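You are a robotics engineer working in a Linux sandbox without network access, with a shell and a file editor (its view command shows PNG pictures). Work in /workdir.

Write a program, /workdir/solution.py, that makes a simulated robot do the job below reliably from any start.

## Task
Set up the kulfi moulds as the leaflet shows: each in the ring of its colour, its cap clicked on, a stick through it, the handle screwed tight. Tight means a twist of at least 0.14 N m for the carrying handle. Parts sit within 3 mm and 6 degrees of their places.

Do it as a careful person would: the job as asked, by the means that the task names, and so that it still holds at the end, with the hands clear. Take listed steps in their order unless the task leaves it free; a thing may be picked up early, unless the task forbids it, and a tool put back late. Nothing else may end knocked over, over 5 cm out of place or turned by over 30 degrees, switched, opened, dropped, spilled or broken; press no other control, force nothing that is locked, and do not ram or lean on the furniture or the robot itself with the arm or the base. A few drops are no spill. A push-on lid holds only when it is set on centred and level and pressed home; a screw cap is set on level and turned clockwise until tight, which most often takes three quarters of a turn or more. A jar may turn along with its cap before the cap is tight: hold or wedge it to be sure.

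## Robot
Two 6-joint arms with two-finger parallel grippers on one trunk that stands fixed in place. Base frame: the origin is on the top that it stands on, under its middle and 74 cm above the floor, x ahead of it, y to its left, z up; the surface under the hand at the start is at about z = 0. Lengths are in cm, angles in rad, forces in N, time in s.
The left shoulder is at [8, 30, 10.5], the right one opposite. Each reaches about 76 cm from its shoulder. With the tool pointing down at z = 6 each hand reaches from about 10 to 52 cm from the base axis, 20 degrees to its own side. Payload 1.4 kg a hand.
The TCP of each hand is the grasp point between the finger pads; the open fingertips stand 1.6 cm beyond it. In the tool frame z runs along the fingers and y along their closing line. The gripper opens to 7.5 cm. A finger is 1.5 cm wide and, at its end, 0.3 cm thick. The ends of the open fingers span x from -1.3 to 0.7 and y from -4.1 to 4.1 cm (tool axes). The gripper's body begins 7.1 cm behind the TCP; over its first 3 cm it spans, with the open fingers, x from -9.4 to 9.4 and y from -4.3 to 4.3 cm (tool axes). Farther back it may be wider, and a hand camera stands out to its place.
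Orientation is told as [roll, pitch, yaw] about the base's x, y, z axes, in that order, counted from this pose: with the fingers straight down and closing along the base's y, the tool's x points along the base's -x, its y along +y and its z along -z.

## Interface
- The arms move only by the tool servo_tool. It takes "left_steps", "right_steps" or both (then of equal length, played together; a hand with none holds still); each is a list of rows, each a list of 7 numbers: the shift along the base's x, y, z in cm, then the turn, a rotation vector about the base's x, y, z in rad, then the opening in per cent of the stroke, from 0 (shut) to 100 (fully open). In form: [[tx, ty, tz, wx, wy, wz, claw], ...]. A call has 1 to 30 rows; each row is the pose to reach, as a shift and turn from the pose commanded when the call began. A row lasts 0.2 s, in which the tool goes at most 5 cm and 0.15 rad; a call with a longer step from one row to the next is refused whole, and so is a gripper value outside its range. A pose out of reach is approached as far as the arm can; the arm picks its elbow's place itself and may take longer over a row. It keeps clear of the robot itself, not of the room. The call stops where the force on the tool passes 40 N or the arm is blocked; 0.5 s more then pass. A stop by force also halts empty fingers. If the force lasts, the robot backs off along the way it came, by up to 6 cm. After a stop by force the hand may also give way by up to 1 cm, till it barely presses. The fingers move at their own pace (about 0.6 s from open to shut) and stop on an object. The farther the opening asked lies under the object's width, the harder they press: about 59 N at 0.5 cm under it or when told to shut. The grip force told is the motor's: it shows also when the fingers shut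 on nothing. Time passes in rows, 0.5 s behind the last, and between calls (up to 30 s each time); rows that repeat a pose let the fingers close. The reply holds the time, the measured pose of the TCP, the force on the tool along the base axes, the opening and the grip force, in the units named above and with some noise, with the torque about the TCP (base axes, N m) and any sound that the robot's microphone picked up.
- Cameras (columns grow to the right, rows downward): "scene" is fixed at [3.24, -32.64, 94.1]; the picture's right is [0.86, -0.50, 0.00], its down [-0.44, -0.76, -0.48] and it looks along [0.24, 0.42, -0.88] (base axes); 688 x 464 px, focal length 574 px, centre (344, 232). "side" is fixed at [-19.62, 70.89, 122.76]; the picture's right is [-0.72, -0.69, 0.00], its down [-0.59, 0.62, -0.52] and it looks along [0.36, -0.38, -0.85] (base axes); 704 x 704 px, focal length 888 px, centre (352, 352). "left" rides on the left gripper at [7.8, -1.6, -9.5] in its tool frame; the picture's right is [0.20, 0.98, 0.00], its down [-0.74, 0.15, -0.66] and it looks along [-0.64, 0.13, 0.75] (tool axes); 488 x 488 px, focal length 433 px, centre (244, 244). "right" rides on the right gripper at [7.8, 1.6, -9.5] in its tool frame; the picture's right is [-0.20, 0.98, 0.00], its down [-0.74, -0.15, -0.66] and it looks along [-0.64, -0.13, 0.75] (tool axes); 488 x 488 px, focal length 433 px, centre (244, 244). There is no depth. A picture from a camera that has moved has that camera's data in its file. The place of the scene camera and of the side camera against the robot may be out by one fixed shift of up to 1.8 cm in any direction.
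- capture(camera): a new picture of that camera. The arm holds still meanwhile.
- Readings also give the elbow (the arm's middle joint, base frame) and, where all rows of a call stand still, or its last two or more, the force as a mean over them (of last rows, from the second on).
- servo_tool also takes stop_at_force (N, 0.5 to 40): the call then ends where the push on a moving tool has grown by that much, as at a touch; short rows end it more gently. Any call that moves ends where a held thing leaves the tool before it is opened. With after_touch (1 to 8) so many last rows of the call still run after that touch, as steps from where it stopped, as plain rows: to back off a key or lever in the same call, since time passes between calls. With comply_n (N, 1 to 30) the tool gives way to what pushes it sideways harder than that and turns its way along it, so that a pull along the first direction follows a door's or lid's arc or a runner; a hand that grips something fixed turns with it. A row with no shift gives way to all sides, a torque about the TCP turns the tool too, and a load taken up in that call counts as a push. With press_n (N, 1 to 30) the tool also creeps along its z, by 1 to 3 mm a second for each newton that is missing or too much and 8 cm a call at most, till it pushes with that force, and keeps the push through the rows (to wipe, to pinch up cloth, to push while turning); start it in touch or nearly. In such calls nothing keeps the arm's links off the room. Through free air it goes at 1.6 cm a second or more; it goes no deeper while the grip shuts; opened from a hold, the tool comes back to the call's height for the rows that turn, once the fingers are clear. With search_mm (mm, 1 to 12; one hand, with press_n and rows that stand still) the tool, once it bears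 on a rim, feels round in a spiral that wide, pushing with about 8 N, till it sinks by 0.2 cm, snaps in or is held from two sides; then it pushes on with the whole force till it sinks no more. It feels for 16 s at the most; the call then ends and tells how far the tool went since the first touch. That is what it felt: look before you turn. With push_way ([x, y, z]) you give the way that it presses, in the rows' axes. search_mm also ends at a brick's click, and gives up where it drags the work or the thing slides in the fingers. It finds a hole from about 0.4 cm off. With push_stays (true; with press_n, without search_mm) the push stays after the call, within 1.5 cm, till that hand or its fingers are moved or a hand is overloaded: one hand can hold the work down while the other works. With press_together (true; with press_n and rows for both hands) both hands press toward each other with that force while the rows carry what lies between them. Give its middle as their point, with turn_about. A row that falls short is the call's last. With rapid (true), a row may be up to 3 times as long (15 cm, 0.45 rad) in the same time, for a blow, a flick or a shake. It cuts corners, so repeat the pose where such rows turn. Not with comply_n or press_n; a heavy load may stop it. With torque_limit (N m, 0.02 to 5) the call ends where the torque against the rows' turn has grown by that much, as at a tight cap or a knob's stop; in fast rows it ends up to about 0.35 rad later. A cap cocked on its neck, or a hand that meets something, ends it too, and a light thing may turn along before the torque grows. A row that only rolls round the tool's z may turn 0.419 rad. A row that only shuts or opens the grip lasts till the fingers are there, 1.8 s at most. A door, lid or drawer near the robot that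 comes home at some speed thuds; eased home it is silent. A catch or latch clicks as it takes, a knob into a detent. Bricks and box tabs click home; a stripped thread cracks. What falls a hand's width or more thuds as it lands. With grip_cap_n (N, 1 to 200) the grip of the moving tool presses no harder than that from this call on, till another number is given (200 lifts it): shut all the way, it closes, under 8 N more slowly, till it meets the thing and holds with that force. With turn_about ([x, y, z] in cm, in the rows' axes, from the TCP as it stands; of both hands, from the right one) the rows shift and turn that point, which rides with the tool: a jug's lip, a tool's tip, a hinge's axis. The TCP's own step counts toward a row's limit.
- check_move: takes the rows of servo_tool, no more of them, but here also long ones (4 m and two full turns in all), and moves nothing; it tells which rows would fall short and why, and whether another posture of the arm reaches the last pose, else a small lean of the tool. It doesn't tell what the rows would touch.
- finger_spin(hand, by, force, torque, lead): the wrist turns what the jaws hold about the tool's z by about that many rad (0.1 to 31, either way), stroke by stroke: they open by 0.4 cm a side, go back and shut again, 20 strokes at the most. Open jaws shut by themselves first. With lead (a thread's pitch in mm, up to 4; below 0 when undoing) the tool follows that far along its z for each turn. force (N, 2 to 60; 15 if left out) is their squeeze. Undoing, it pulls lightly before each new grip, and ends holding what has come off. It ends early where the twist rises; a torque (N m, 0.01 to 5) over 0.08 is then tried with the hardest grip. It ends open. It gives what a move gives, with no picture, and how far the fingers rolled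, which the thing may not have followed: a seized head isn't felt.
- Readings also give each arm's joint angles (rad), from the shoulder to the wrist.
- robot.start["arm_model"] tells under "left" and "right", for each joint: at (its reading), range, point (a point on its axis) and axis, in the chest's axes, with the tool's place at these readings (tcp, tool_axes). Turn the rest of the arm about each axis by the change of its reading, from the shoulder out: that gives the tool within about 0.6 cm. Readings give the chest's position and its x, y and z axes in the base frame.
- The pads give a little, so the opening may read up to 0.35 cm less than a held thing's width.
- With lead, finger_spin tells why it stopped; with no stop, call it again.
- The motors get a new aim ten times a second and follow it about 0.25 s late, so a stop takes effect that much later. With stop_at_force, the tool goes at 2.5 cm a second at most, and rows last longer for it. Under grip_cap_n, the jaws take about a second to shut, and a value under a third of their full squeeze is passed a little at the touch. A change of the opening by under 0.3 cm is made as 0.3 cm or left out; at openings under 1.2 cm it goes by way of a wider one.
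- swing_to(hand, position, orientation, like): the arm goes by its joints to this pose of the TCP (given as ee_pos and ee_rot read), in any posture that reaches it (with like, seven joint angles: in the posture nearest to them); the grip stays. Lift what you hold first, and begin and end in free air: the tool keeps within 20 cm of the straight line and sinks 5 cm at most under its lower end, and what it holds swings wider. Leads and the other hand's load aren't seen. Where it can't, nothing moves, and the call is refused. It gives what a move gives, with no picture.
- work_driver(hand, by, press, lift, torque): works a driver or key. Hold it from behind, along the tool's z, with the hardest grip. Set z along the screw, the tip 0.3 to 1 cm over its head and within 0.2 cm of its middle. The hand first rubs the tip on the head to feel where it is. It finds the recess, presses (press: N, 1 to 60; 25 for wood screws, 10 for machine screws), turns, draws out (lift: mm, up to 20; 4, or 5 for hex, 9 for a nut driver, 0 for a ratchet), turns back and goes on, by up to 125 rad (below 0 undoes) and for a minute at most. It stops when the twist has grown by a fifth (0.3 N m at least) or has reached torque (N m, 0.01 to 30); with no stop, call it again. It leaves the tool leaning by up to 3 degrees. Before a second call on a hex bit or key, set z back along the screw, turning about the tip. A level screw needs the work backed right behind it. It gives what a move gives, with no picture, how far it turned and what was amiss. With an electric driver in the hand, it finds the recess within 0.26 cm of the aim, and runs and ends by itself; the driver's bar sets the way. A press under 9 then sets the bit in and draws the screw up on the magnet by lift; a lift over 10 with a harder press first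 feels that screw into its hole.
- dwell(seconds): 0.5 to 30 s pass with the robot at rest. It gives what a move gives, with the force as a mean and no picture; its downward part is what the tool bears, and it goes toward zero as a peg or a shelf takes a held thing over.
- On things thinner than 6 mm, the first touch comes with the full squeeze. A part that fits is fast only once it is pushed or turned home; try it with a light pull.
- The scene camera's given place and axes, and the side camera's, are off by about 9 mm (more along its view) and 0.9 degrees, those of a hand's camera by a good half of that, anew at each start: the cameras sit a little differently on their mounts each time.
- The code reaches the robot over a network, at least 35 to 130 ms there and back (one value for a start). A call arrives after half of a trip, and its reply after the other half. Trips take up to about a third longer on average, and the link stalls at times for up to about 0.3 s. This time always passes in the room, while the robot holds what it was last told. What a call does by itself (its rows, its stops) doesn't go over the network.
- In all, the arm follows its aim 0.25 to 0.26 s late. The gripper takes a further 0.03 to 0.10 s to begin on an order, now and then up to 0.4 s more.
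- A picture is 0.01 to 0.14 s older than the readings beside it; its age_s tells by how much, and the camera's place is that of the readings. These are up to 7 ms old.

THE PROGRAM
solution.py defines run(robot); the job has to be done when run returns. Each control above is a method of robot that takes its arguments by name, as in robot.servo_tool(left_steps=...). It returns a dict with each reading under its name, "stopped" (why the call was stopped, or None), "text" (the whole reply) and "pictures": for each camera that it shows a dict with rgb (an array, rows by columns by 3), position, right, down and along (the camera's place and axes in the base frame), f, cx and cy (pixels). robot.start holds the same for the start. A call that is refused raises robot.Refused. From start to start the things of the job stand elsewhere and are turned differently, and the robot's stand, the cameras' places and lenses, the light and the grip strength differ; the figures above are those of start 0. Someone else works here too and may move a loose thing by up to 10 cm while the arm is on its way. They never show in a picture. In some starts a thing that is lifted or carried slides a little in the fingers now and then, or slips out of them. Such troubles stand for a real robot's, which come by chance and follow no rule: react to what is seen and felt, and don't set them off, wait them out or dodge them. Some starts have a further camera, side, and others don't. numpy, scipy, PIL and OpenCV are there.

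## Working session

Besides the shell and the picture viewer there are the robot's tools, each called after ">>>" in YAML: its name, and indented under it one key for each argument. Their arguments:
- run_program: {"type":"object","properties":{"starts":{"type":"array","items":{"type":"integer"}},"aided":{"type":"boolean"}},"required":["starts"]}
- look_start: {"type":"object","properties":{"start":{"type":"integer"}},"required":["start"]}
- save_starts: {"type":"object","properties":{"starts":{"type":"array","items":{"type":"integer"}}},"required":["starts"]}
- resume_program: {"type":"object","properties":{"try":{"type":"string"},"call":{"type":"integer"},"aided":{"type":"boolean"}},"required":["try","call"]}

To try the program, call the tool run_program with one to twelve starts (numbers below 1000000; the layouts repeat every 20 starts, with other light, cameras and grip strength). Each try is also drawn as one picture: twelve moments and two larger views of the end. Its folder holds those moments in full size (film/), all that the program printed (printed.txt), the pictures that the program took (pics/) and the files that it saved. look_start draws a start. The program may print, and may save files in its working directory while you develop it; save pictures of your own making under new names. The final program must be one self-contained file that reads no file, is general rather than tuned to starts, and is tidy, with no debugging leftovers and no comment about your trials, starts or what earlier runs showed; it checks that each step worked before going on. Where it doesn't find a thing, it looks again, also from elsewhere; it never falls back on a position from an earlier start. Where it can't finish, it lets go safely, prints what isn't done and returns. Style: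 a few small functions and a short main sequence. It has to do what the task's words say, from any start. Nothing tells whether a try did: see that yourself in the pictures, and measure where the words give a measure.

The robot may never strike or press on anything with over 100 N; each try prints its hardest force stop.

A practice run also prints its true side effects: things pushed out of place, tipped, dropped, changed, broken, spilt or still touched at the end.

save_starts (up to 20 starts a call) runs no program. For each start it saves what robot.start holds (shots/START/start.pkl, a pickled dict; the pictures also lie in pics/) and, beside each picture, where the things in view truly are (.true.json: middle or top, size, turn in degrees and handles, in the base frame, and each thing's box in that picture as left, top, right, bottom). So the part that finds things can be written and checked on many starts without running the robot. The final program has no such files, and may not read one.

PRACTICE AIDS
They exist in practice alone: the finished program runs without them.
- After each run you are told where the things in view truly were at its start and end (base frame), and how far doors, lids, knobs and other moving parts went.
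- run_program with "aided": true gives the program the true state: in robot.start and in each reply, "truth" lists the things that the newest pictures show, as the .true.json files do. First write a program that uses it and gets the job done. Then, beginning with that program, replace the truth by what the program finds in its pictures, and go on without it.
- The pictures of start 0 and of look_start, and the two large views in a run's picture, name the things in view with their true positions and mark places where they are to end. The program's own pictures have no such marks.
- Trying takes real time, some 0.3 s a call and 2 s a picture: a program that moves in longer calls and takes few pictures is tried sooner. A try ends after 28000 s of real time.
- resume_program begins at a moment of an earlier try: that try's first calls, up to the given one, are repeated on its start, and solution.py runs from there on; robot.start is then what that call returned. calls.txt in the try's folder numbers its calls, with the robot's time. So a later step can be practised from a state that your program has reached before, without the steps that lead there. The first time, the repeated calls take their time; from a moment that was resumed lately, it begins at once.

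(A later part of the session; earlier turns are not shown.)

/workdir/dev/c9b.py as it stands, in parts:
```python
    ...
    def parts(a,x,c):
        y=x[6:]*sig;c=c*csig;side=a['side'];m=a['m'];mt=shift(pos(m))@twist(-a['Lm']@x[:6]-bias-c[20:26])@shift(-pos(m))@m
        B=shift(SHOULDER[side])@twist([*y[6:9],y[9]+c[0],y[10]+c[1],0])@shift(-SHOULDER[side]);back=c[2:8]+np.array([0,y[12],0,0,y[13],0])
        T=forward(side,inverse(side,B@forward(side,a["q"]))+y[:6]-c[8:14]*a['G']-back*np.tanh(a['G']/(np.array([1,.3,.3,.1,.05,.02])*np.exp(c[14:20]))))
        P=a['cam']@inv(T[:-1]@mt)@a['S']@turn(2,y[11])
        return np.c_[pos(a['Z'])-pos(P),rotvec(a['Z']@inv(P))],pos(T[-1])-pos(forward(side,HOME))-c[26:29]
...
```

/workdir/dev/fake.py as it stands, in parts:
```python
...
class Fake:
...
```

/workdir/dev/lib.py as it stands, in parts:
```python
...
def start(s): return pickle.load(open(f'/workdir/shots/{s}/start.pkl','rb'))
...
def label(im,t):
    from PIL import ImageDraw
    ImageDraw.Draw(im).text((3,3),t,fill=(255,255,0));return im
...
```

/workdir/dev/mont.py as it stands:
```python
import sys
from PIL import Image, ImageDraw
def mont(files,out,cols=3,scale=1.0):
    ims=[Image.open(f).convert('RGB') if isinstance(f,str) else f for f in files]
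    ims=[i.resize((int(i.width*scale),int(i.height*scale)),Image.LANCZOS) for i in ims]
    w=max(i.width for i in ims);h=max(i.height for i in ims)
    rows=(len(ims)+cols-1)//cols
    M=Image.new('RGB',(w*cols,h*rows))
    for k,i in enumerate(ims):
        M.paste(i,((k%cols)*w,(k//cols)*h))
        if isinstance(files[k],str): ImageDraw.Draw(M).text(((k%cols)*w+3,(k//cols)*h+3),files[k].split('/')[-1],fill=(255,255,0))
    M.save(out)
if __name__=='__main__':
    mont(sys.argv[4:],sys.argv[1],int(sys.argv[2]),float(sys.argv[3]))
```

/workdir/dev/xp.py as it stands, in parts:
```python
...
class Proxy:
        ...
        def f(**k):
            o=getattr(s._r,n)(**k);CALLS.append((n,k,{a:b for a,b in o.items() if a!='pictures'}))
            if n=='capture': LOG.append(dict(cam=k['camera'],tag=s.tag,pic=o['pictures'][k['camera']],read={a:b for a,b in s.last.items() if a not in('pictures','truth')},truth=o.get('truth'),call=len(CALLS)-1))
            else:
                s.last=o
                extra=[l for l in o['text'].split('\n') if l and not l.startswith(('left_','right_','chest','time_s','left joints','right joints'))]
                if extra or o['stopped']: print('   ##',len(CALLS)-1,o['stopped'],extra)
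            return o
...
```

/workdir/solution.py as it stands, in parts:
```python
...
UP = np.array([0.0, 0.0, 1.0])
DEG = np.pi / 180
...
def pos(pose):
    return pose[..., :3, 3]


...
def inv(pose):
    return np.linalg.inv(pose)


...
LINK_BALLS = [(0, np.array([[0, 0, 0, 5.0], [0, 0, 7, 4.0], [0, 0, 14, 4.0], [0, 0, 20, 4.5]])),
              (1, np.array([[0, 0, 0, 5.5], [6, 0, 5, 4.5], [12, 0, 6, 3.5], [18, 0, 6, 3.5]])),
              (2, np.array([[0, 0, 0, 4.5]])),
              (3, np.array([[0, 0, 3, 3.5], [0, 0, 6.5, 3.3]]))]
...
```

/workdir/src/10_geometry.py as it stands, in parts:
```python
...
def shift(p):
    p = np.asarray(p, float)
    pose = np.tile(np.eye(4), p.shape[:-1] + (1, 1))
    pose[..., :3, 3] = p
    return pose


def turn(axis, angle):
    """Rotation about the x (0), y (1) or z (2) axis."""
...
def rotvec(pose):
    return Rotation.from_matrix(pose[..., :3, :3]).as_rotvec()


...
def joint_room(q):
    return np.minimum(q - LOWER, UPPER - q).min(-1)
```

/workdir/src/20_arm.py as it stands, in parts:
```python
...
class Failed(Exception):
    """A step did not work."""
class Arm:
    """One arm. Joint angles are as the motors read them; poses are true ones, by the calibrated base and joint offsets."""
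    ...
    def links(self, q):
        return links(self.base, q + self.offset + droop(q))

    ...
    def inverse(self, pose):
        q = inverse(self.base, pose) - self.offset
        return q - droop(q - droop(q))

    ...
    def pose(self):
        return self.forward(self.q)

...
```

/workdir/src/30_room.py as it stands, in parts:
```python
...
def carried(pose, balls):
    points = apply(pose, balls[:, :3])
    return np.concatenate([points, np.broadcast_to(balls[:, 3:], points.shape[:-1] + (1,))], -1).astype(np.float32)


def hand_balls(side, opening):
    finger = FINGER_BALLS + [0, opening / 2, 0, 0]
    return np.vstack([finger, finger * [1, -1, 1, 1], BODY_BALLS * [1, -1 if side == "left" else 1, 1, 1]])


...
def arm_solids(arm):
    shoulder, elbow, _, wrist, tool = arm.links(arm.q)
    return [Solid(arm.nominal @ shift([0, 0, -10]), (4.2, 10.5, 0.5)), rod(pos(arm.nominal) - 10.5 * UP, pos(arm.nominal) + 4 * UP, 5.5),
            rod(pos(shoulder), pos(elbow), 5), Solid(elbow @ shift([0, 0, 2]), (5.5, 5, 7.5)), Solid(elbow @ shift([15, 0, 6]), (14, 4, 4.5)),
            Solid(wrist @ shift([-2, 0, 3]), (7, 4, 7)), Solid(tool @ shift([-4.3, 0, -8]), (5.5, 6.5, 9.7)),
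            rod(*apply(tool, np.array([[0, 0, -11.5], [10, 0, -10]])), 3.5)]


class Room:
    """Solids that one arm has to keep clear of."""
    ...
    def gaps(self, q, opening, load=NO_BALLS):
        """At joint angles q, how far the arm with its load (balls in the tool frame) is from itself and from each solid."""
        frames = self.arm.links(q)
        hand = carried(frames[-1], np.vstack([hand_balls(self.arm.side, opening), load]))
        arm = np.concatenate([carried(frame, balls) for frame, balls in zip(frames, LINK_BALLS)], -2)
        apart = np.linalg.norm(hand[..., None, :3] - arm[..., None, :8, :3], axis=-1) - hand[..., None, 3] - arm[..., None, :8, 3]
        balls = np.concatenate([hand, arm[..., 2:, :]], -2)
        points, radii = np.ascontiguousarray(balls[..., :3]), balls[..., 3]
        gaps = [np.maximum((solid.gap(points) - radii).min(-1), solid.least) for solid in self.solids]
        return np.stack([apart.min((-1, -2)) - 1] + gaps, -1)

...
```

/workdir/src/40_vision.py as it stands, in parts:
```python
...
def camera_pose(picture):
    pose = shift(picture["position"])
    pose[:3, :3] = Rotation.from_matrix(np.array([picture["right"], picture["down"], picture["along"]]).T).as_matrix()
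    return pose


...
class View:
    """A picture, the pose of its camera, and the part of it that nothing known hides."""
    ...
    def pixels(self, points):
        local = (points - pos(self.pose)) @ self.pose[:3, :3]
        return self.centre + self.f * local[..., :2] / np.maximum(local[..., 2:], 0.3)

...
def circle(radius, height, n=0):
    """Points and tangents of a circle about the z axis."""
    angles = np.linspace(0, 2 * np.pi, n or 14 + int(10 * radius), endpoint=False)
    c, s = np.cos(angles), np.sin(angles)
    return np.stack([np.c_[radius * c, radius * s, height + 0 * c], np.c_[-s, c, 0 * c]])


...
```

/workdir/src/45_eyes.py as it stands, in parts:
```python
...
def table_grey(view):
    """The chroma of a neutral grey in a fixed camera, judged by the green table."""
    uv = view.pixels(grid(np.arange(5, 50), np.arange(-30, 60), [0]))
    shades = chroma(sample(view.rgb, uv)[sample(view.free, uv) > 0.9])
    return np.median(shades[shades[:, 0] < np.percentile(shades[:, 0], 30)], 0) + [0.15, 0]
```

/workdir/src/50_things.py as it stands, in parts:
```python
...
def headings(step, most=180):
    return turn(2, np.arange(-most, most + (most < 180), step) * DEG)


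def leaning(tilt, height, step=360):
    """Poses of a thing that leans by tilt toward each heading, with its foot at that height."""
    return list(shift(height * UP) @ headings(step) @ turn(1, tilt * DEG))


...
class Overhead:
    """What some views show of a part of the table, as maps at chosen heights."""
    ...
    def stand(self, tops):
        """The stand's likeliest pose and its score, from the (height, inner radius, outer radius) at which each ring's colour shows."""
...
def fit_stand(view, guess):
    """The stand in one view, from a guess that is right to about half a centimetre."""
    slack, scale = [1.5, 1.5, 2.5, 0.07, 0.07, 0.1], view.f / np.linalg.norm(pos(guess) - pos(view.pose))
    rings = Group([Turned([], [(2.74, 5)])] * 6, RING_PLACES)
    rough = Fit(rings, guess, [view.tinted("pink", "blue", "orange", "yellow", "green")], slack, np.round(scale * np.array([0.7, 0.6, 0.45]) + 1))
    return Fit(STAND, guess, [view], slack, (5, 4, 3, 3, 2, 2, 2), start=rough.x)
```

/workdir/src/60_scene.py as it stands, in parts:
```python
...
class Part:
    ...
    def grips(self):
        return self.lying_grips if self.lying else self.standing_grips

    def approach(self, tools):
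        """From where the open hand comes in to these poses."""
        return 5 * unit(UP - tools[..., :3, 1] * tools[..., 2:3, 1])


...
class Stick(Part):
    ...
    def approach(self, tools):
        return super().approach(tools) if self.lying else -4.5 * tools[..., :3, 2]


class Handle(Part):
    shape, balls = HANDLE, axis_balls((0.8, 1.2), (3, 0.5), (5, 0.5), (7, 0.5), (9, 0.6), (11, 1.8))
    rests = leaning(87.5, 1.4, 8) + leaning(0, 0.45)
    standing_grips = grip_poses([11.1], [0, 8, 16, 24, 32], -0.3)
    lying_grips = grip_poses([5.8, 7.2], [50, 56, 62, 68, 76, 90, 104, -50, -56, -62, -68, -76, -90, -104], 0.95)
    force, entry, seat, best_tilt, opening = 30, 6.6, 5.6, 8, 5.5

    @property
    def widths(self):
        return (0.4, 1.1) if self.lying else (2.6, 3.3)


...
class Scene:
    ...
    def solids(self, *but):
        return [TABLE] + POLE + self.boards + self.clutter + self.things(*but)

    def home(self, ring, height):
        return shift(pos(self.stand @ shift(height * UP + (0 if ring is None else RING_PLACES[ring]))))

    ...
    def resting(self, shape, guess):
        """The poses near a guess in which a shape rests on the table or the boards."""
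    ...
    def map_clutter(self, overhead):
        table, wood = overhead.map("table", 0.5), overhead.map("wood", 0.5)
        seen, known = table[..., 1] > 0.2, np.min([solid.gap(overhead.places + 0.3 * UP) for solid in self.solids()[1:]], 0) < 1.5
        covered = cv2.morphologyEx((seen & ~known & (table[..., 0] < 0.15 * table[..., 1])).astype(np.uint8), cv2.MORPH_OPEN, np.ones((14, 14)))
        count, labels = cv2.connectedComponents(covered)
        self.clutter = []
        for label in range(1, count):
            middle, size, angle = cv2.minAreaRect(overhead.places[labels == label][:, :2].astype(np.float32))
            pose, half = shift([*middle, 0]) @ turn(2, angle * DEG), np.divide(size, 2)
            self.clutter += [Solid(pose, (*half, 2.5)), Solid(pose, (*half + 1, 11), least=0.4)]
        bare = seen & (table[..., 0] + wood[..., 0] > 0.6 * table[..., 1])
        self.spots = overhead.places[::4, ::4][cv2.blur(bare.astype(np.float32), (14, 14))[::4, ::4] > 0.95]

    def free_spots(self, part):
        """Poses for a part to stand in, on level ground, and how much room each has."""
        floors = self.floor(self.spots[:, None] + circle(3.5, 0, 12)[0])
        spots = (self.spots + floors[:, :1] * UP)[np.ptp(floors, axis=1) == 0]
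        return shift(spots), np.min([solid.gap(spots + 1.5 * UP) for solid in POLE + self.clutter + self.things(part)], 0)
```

View /workdir/v/m.png

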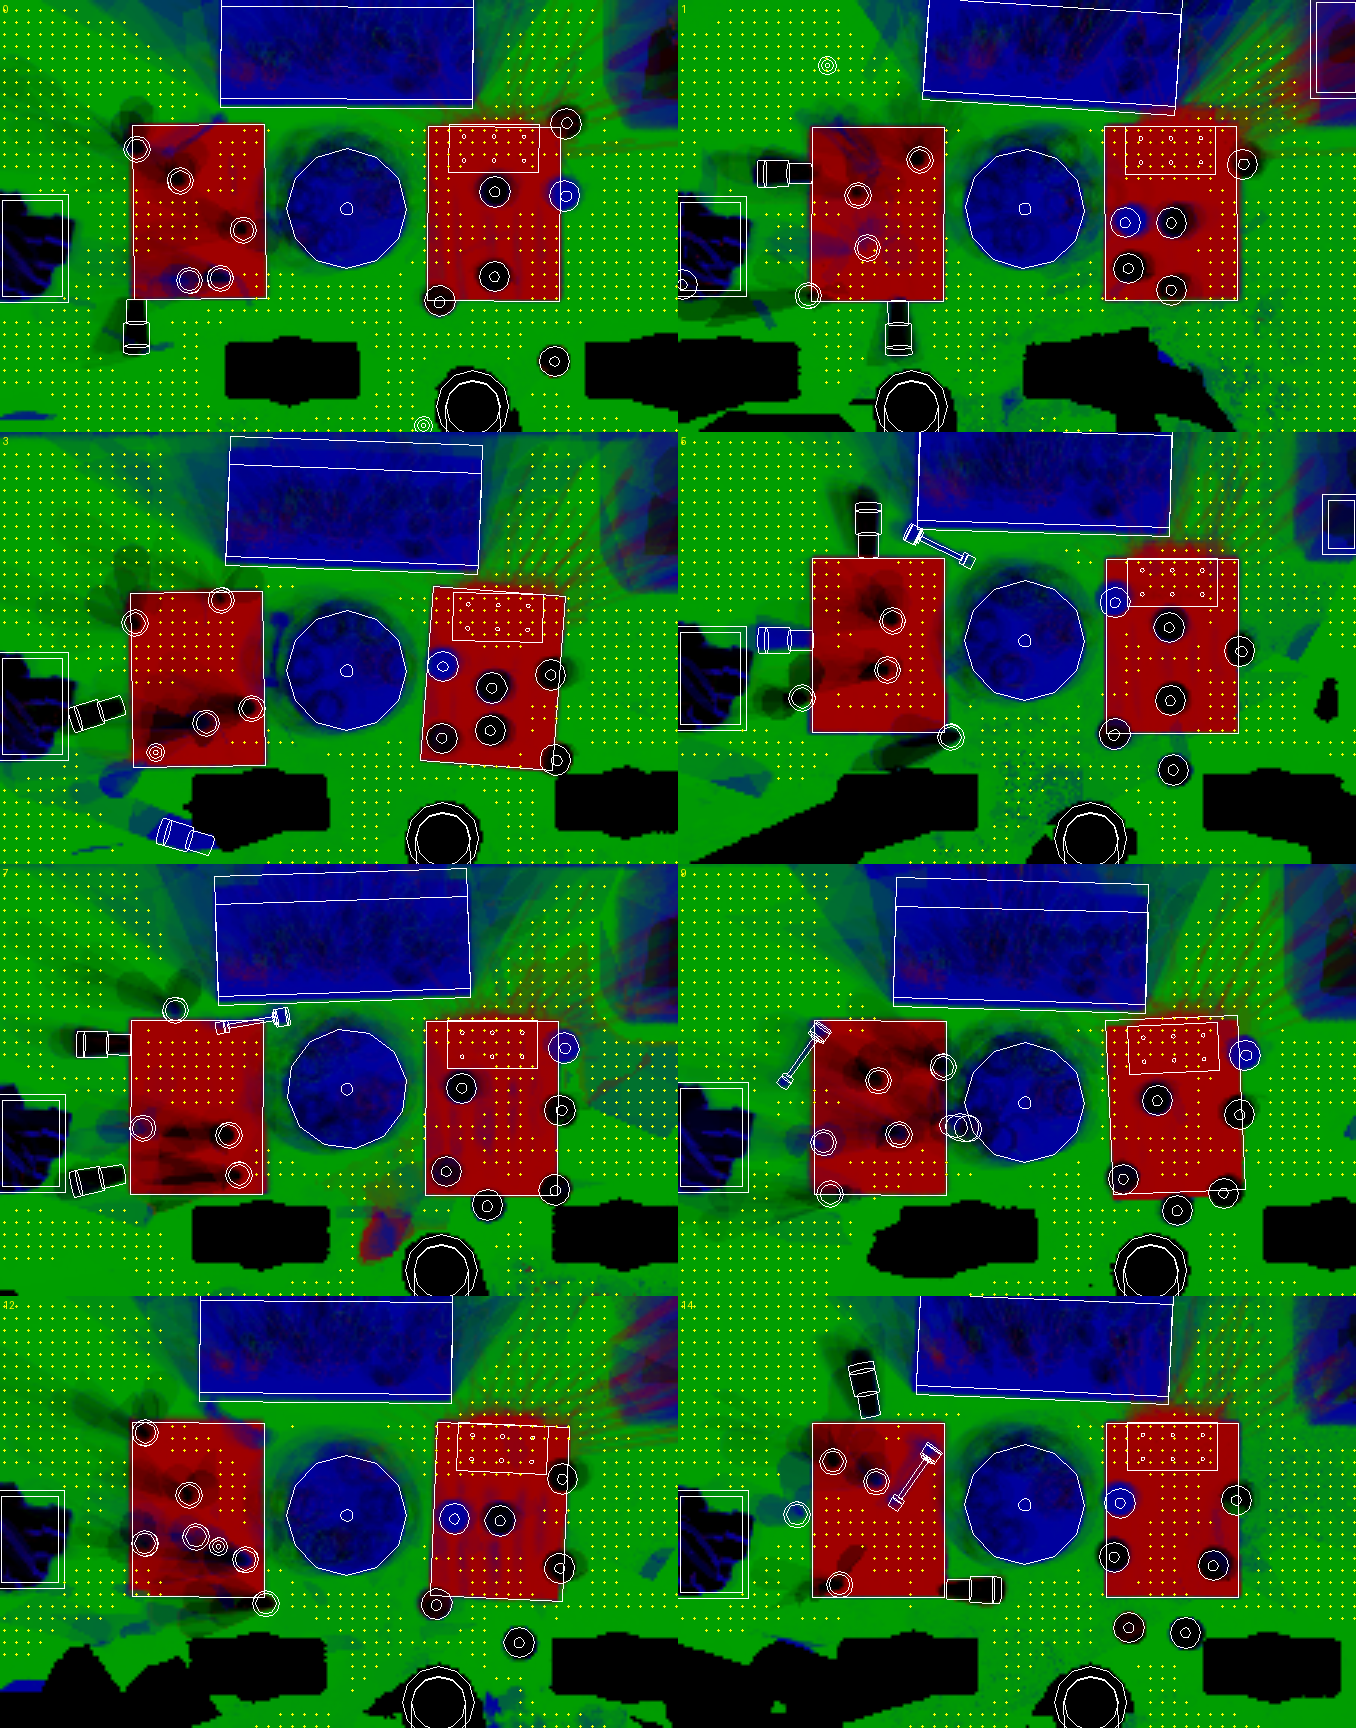

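```bash
cd /workdir && df -h /workdir | tail -1; du -sh runs; python3 - <<'E'
p='/workdir/src/30_room.py';s=open(p).read()
s=s.replace("arm[..., 2:, :]], -2)","arm[..., 3:, :]], -2)")
open(p,'w').write(s)
p='/workdir/src/60_scene.py';s=open(p).read()
s=s.replace("table[..., 1] > 0.2,","table[..., 1] > 0.1,").replace("< 0.15 * table","< 0.3 * table")
s=s.replace("rests = leaning(87.5, 1.4, 8) + leaning(0, 0.45)","rests = leaning(87.5, 1.4, 8)")
open(p,'w').write(s)
E
cat > src/70_plan.py <<'E'


# ---------------------------------------------------------------- planning grips

SPINS = headings(10)
HOVER = 2.5     # how high over its seat a part waits to be lined up


def rate(room, tools, offsets, opening):
    """What it costs to work at each tool pose and at its offsets: tight room, joints near their limits, jaws off level."""
    q = room.arm.inverse(shift(offsets) @ tools)
    slant, spare = abs(tools[..., 2, 1]), joint_room(q).min(0)
    able, costs = (spare > 0.05) & (slant < 0.42), np.full(spare.shape, np.inf)
    if able.any():
        gaps, (_, lean, _, _, yaw, roll) = room.gaps(q[:, able], opening).min(0), q[0, able].T
        costs[able] = (np.where(gaps.min(-1) > 0.15, 0.4 * ((2 - gaps).clip(0)**2).sum(-1), np.inf) + 5 * slant[able]
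                       + 30 * (0.25 - spare[able]).clip(0)**2 + 0.6 * yaw**2 + 0.4 * roll**2 + 1.5 * (lean - 0.5).clip(0)**2)
    return costs


def rate_takes(room, part):
    """Tool poses, by grip and spin, to take a part, and their costs."""
    tools = part.pose @ SPINS @ part.grips[:, None]
    way = part.approach(tools)
    costs = rate(room, tools, np.array([0 * way, way / 2, way, 0 * way + part.lift * UP]), part.opening)
    tilts = np.arccos(-part.grips[:, 2, 2]) / DEG
    return tools, costs + 0.04 * abs(tilts - part.best_tilt)[:, None]


def rate_puts(room, part, grips, goal, depth):
    """Tool poses, by grip and spin, to put a part at goal from by depth higher up, and their costs."""
    tools = goal @ SPINS @ grips[:, None]
    return tools, rate(room, tools, np.outer([0, 0.5, 1], (depth + HOVER) * UP)[:, None, None], part.widths[1] + 1.3)


class Move:
    """The cheapest way for one of some hands to take a part to a goal: its home, or a place on the table."""

    def __init__(self, job, hands, part, goal=None):
        self.part, self.goal, self.cost = part, goal, np.inf
        for hand in hands:
            tools, takes = rate_takes(job.room(hand), part)
            takes += 2 * np.tanh(3 * np.linalg.norm(rotvec(tools @ inv(hand.pose)), axis=-1)) * (len(hands) == 1)
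            able = np.flatnonzero(takes.min(1) < np.inf)
            if len(able):
                costs = takes[able].min(1) + rate_puts(job.room(hand, part), part, part.grips[able], *self.ending(job.scene))[1].min(1)
                if costs.min() < self.cost:
                    grip = able[costs.argmin()]
                    self.cost, self.hand, self.tool = costs.min(), hand, tools[grip, takes[grip].argmin()]

    def ending(self, scene):
        """Where the part is let go, and how deep it goes in to get there."""
        part = self.part
        return (scene.home(part.ring, part.seat), part.entry - part.seat) if self.goal is None else (self.goal, 1.0)


def staging_places(job, part, count=10):
    """Free places on the table that suit both the hand nearest to a part and the one nearest to its home."""
    spots, room = job.scene.free_spots(part)
    costs = 0.5 * (9 - room).clip(0) + np.where(room < 4.5, np.inf, 0)
    for end in (part.middle, pos(job.scene.home(part.ring, 0))):
        base = min((pos(hand.base) for hand in job.hands), key=lambda p: np.linalg.norm(p - end))
        costs += (np.linalg.norm(pos(spots) - base, axis=1) - 33)**2 / 60 + np.linalg.norm(pos(spots) - end, axis=1) / 25
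    while count and costs.min() < np.inf:
        spot, count = spots[costs.argmin()], count - 1
        costs[np.linalg.norm(pos(spots) - pos(spot), axis=1) < 5] = np.inf
        yield spot


def placed(part, pose):
    part = copy.copy(part)
    part.pose = pose
    return part


def next_move(job, parts):
    """The easiest move that takes one of the parts home, or else to where it can be taken home from."""
    def homeward(part):
        return Move(job, job.hands if part.shape is not HANDLE or not part.lying else [], part)

    best = min(map(homeward, parts), key=lambda move: move.cost)
    if best.cost < 9:
        return best
    options = [(best.cost - 6, best)]
    for part in parts:
        spots = list(staging_places(job, part))
        moves = [Move(job, job.hands, part, spot) for spot in spots if part.shape is not STICK]
        options += [(move.cost / 2 + homeward(placed(part, move.goal)).cost, move) for move in moves if move.cost < np.inf]
        if part.lying and min(cost for cost, _ in options) > 15:
            for spot, lying in ((spot, lying) for spot in spots[:3] for lying in leaning(90, 0, 45)):
                move = Move(job, job.hands, part, job.scene.resting(part.shape, spot @ lying @ shift(-part.shape.length / 2 * UP))[0])
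                if move.cost < np.inf:
                    turned = placed(part, move.goal)
                    options.append((5 + move.cost / 2 + min(homeward(turned).cost, Move(job, job.hands, turned, spot).cost), move))
    cost, move = min(options, key=lambda option: option[0])
    if cost == np.inf:
        raise Failed(f"no way to take the {parts[0]} home")
    return move
E
cat > /tmp/a.py <<'E'
exec(open('dev/lib.py').read())
from fake import Fake
SC=pickle.load(open('/tmp/sc.pkl','rb'))
class J:
    def room(s,hand,*but): return Room(hand,s.scene.solids(*but)+arm_solids(s.hands[hand is s.hands[0]]))
def truthscene(s):
    R=Fake(s);T={t['name']+(str(t['centre']) if 'stick' in t['name'] else ''):t for t in R.start['truth']};return T
for s,sc in SC.items():
    j=J();j.scene=sc;R=Fake(s);j.hands=[Arm(R,'left'),Arm(R,'right')]
    for h in j.hands: h.q=np.array([1.3 if h.side=='left' else -1.3,-.6,1.5,1.1,0,0])
    for p in sc.parts: p.__class__=globals()[type(p).__name__]
    if not sc.handle.lying: sc.handle.pose=None
    t0=time.time();print('start',s,pos(sc.stand))
    for parts in(sc.moulds,sc.caps,sc.sticks,[sc.handle]):
        line='   '
        for n in range(14):
            todo=[p for p in parts if not p.done and p.pose is not None]
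            if not todo: break
            if parts is sc.sticks:
                base=pos(min(j.hands,key=lambda h:max(np.linalg.norm(pos(h.base)-pos(sc.stand))+9,np.linalg.norm(pos(h.base)-pos(todo[0].pose)))).base)
                ring=max(set(range(6))-{p.ring for p in parts if p.done},key=lambda r:np.linalg.norm(pos(sc.home(r,0))-base))
                for p in todo: p.ring=ring
            try: m=next_move(j,todo)
            except Failed as e: line+=str(e);break
            g=inv(m.part.pose)@m.tool;a=np.arctan2(-g[2,0],-g[2,2])/DEG
            line+=f"{m.part.shade[0]}{'L' if m.part.lying else ''} {m.hand.side[0]} {m.cost:.1f} a{a:.0f}"+('' if m.goal is None else f'>{pos(m.goal)[:2].astype(int)}{"L" if m.goal[2,2]<.5 else ""}')+' | '
            if m.goal is None: m.part.done=True;m.part.pose=sc.home(m.part.ring,1.1 if parts is sc.sticks else m.part.seat)
            else: m.part.pose=m.goal
        print(line)
    print('   t',round(time.time()-t0,1))
E
cp /tmp/a.py dev/p1.py; python3 dev/p1.py
```

```text
/dev/vda        252G  2.1G   80G   3% /
545M	runs
start 0 [33. 21.  0.]Traceback (most recent call last):
  File "/workdir/dev/p1.py", line 23, in <module>
    try: m=next_move(j,todo)
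           ~~~~~~~~~^^^^^^^^
  File "/workdir/src/70_plan.py", line 81, in next_move
    best = min(map(homeward, parts), key=lambda move: move.cost)
  File "/workdir/src/70_plan.py", line 79, in homeward
    return Move(job, job.hands if part.shape is not HANDLE or not part.lying else [], part)
  File "/workdir/src/70_plan.py", line 43, in __init__
    takes += 2 * np.tanh(3 * np.linalg.norm(rotvec(tools @ inv(hand.pose)), axis=-1)) * (len(hands) == 1)
                                            ~~~~~~^^^^^^^^^^^^^^^^^^^^^^^^
  File "/workdir/src/10_geometry.py", line 51, in rotvec
    return Rotation.from_matrix(pose[..., :3, :3]).as_rotvec()
           ~~~~~~~~~~~~~~~~~~~~^^^^^^^^^^^^^^^^^^^
  File "scipy/spatial/transform/_rotation.pyx", line 1128, in scipy.spatial.transform._rotation.Rotation.from_matrix
ValueError: Expected `matrix` to have shape (3, 3) or (N, 3, 3), got (7, 36, 3, 3)
```

```bash
cd /workdir && python3 - <<'E'
p='/workdir/src/10_geometry.py';s=open(p).read()
s=s.replace("    return Rotation.from_matrix(pose[..., :3, :3]).as_rotvec()","    return Rotation.from_matrix(pose[..., :3, :3].reshape(-1, 3, 3)).as_rotvec().reshape(pose.shape[:-2] + (3,))")
open(p,'w').write(s)
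E
python3 dev/p1.py
```

```text
start 0 [33. 21.  0.]
   p l 0.6 a25 | y l 0.6 a25 | o l 0.6 a25 | w l 0.9 a15 | b l 0.7 a25 | gL l 3.7 a48 | 
   p l 2.4 a10 | o l 2.5 a10 | y l 3.9 a30 | b l 4.4 a40 | w r 5.1 a30 | g r 5.9 a40 | 
   w l 1.2 a46 | w l 1.0 a30 | w r 1.2 a46 | w l 0.8 a30 | w l 0.8 a30 | w l 0.8 a30 | 
   
   t 2.5
start 1 [ 33.  -18.9   0. ]
   o r 0.6 a25 | y r 0.6 a25 | g r 0.6 a25 | w l 1.4 a45 | pL l 5.2 a62 | bL l 6.1 a-110>[18 -3]L | bL l 4.2 a48 | 
   y r 2.4 a10 | b r 2.8 a10 | o r 3.1 a10 | g r 3.3 a20 | w r 3.6 a-12 | no way to take the pink cap home
   w r 1.3 a46 | w r 1.2 a46 | w r 0.8 a30 | w r 1.2 a30 | w r 1.0 a30 | w r 0.6 a22 | 
   
   t 4.8
start 3 [28. 16.  0.]
   y l 0.6 a25 | o l 0.8 a25 | b l 0.9 a25 | p l 0.9 a15 | wL l 4.2 a48 | gL l 6.4 a70>[-2 63] | g l 1.6 a25 | 
   p l 2.5 a10 | b l 2.4 a10 | o l 3.0 a10 | g r 3.4 a30 | w r 3.6 a20 | y l 5.0 a40 | 
   w r 1.2 a46 | w r 1.1 a30 | w l 1.2 a38 | w r 0.7 a30 | w l 0.7 a30 | w l 0.6 a30 | 
   
   t 3.2
start 5 [33. 11.  0.]
   p l 0.6 a25 | y l 0.6 a25 | g l 1.6 a25 | b r 2.8 a45 | wL l 4.8 a70 | oL l 6.1 a96>[34 25]L | oL l 3.3 a48 | 
   y l 2.6 a10 | o l 2.7 a-12 | p l 2.8 a20 | g r 4.4 a30 | b r 4.6 a40 | no way to take the white cap home
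   w r 1.3 a46 | w r 1.2 a38 | w r 1.2 a46 | w r 0.9 a30 | w l 1.1 a30 | w r 0.6 a30 | 
   no way to take the handle home
   t 4.5
start 7 [30.3 15.7  0. ]
   b l 0.6 a25 | w l 0.6 a25 | p l 1.2 a15 | gL l 6.0 a70>[ 4 66] | g l 0.6 a25 | oL l 6.4 a96>[32 30]L | oL l 2.6 a48 | no way to take the yellow mould home
   o l 2.3 a10 | y l 3.3 a40 | p l 3.6 a-12 | b l 4.2 a30 | g l 4.3 a40 | w r 4.3 a20 | 
   w r 1.2 a46 | w r 1.2 a46 | w l 0.9 a30 | w l 1.0 a22 | w l 0.7 a30 | w l 0.8 a30 | 
   wL l 8.3 a-104>[32 50]L | wL l 3.8 a50>[36 34] | w l 1.5 a16 | 
   t 6.5
start 9 [28. 21.  0.]
   p l 0.6 a25 | w l 0.7 a25 | b l 0.8 a15 | g l 0.8 a25 | o l 1.8 a15 | y l 7.3 a-15 | 
   y l 2.4 a10 | o l 2.7 a10 | g l 3.3 a20 | b l 3.7 a30 | p l 4.5 a10 | w r 4.7 a30 | 
   w r 1.2 a46 | w l 1.3 a46 | w l 1.0 a30 | w l 0.9 a30 | w l 0.7 a30 | w l 0.7 a30 | 
   wL l 5.1 a62>[22  2] | w l 1.6 a16 | 
   t 3.5
start 12 [31.3 15.3  0. ]
   p l 0.6 a25 | o l 0.6 a25 | g l 0.8 a25 | w l 0.9 a25 | b l 1.1 a25 | no way to take the yellow mould home
   w l 2.7 a10 | b l 2.9 a20 | o l 3.1 a-12 | p l 3.2 a30 | g r 3.5 a30 | y l 7.0 a-12 | 
   w l 1.2 a38 | w l 1.0 a38 | w l 1.2 a38 | w r 0.6 a30 | w l 1.0 a38 | w r 0.9 a38 | 
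   
   t 2.4
start 14 [33. 11.  0.]
   o l 0.6 a25 | w l 0.6 a25 | b l 0.7 a25 | g l 0.7 a25 | pL l 4.8 a96>[16  8]L | pL l 3.5 a70>[34 42] | p l 0.8 a25 | no way to take the yellow mould home
   y l 2.0 a10 | b l 2.3 a10 | p l 3.0 a20 | o r 3.1 a20 | g r 3.3 a30 | w l 4.3 a10 | 
   w l 1.3 a38 | w l 1.1 a30 | w r 1.3 a46 | w r 0.8 a30 | w r 1.0 a30 | w r 0.6 a30 | 
   wL l 7.1 a76>[12 60] | w l 1.6 a16 | 
   t 5.6
```

```bash
cd /workdir && cat > dev/r1.py <<'E'
exec(open('dev/lib.py').read())
from fake import Fake
ims=[]
for s,cam,side in((17,'side','left'),(13,'side','left'),(5,'side','right'),(14,'side','right'),(4,'side','left'),(19,'side','left')):
    R=Fake(s);p=R.start['pictures'][cam];v=View(p,camera_pose(p));A=Arm(R,side)
    v.grey=table_grey(v);g,sc=Overhead([v],(0,-50),(60,50)).stand([(5,1.8,2.8)]*6);f=fit_stand(v,g)
    t=[t for t in R.start['truth'] if 'stand' in t['name']][0];S=shift([*t['centre'][:2],0])@turn(2,(t['yaw']+120)*DEG)
    if f.support>.6: v.pose=S@inv(f.pose)@v.pose
    fr=A.links(A.q);B=np.concatenate([carried(fr[-1],hand_balls(side,7.5))]+[carried(a,b) for a,b in zip(fr,LINK_BALLS)])
    k=3;im=cv2.resize(v.rgb,None,fx=k,fy=k,interpolation=cv2.INTER_CUBIC);im=(255*(im/255)**.6).astype(np.uint8);u=(v.pixels(B[:,:3])+.5)*k;r=B[:,3]*v.f*k/((B[:,:3]-pos(v.pose))@v.pose[:3,2])
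    for a,b in zip(u,r): cv2.circle(im,tuple(a.astype(int).tolist()),int(b),(255,0,0),1)
    c=(u.max(0)+u.min(0))/2;w=np.ptp(u,axis=0).max()*.68
    ims.append(label(Image.fromarray(im).crop((c[0]-w,c[1]-w,c[0]+w,c[1]+w)).resize((640,640),Image.LANCZOS),f'{s} {f.support:.2f}'))
mont(ims,'v/m.png',3,1)
E
python3 dev/r1.py
```

```text
(no output)
```

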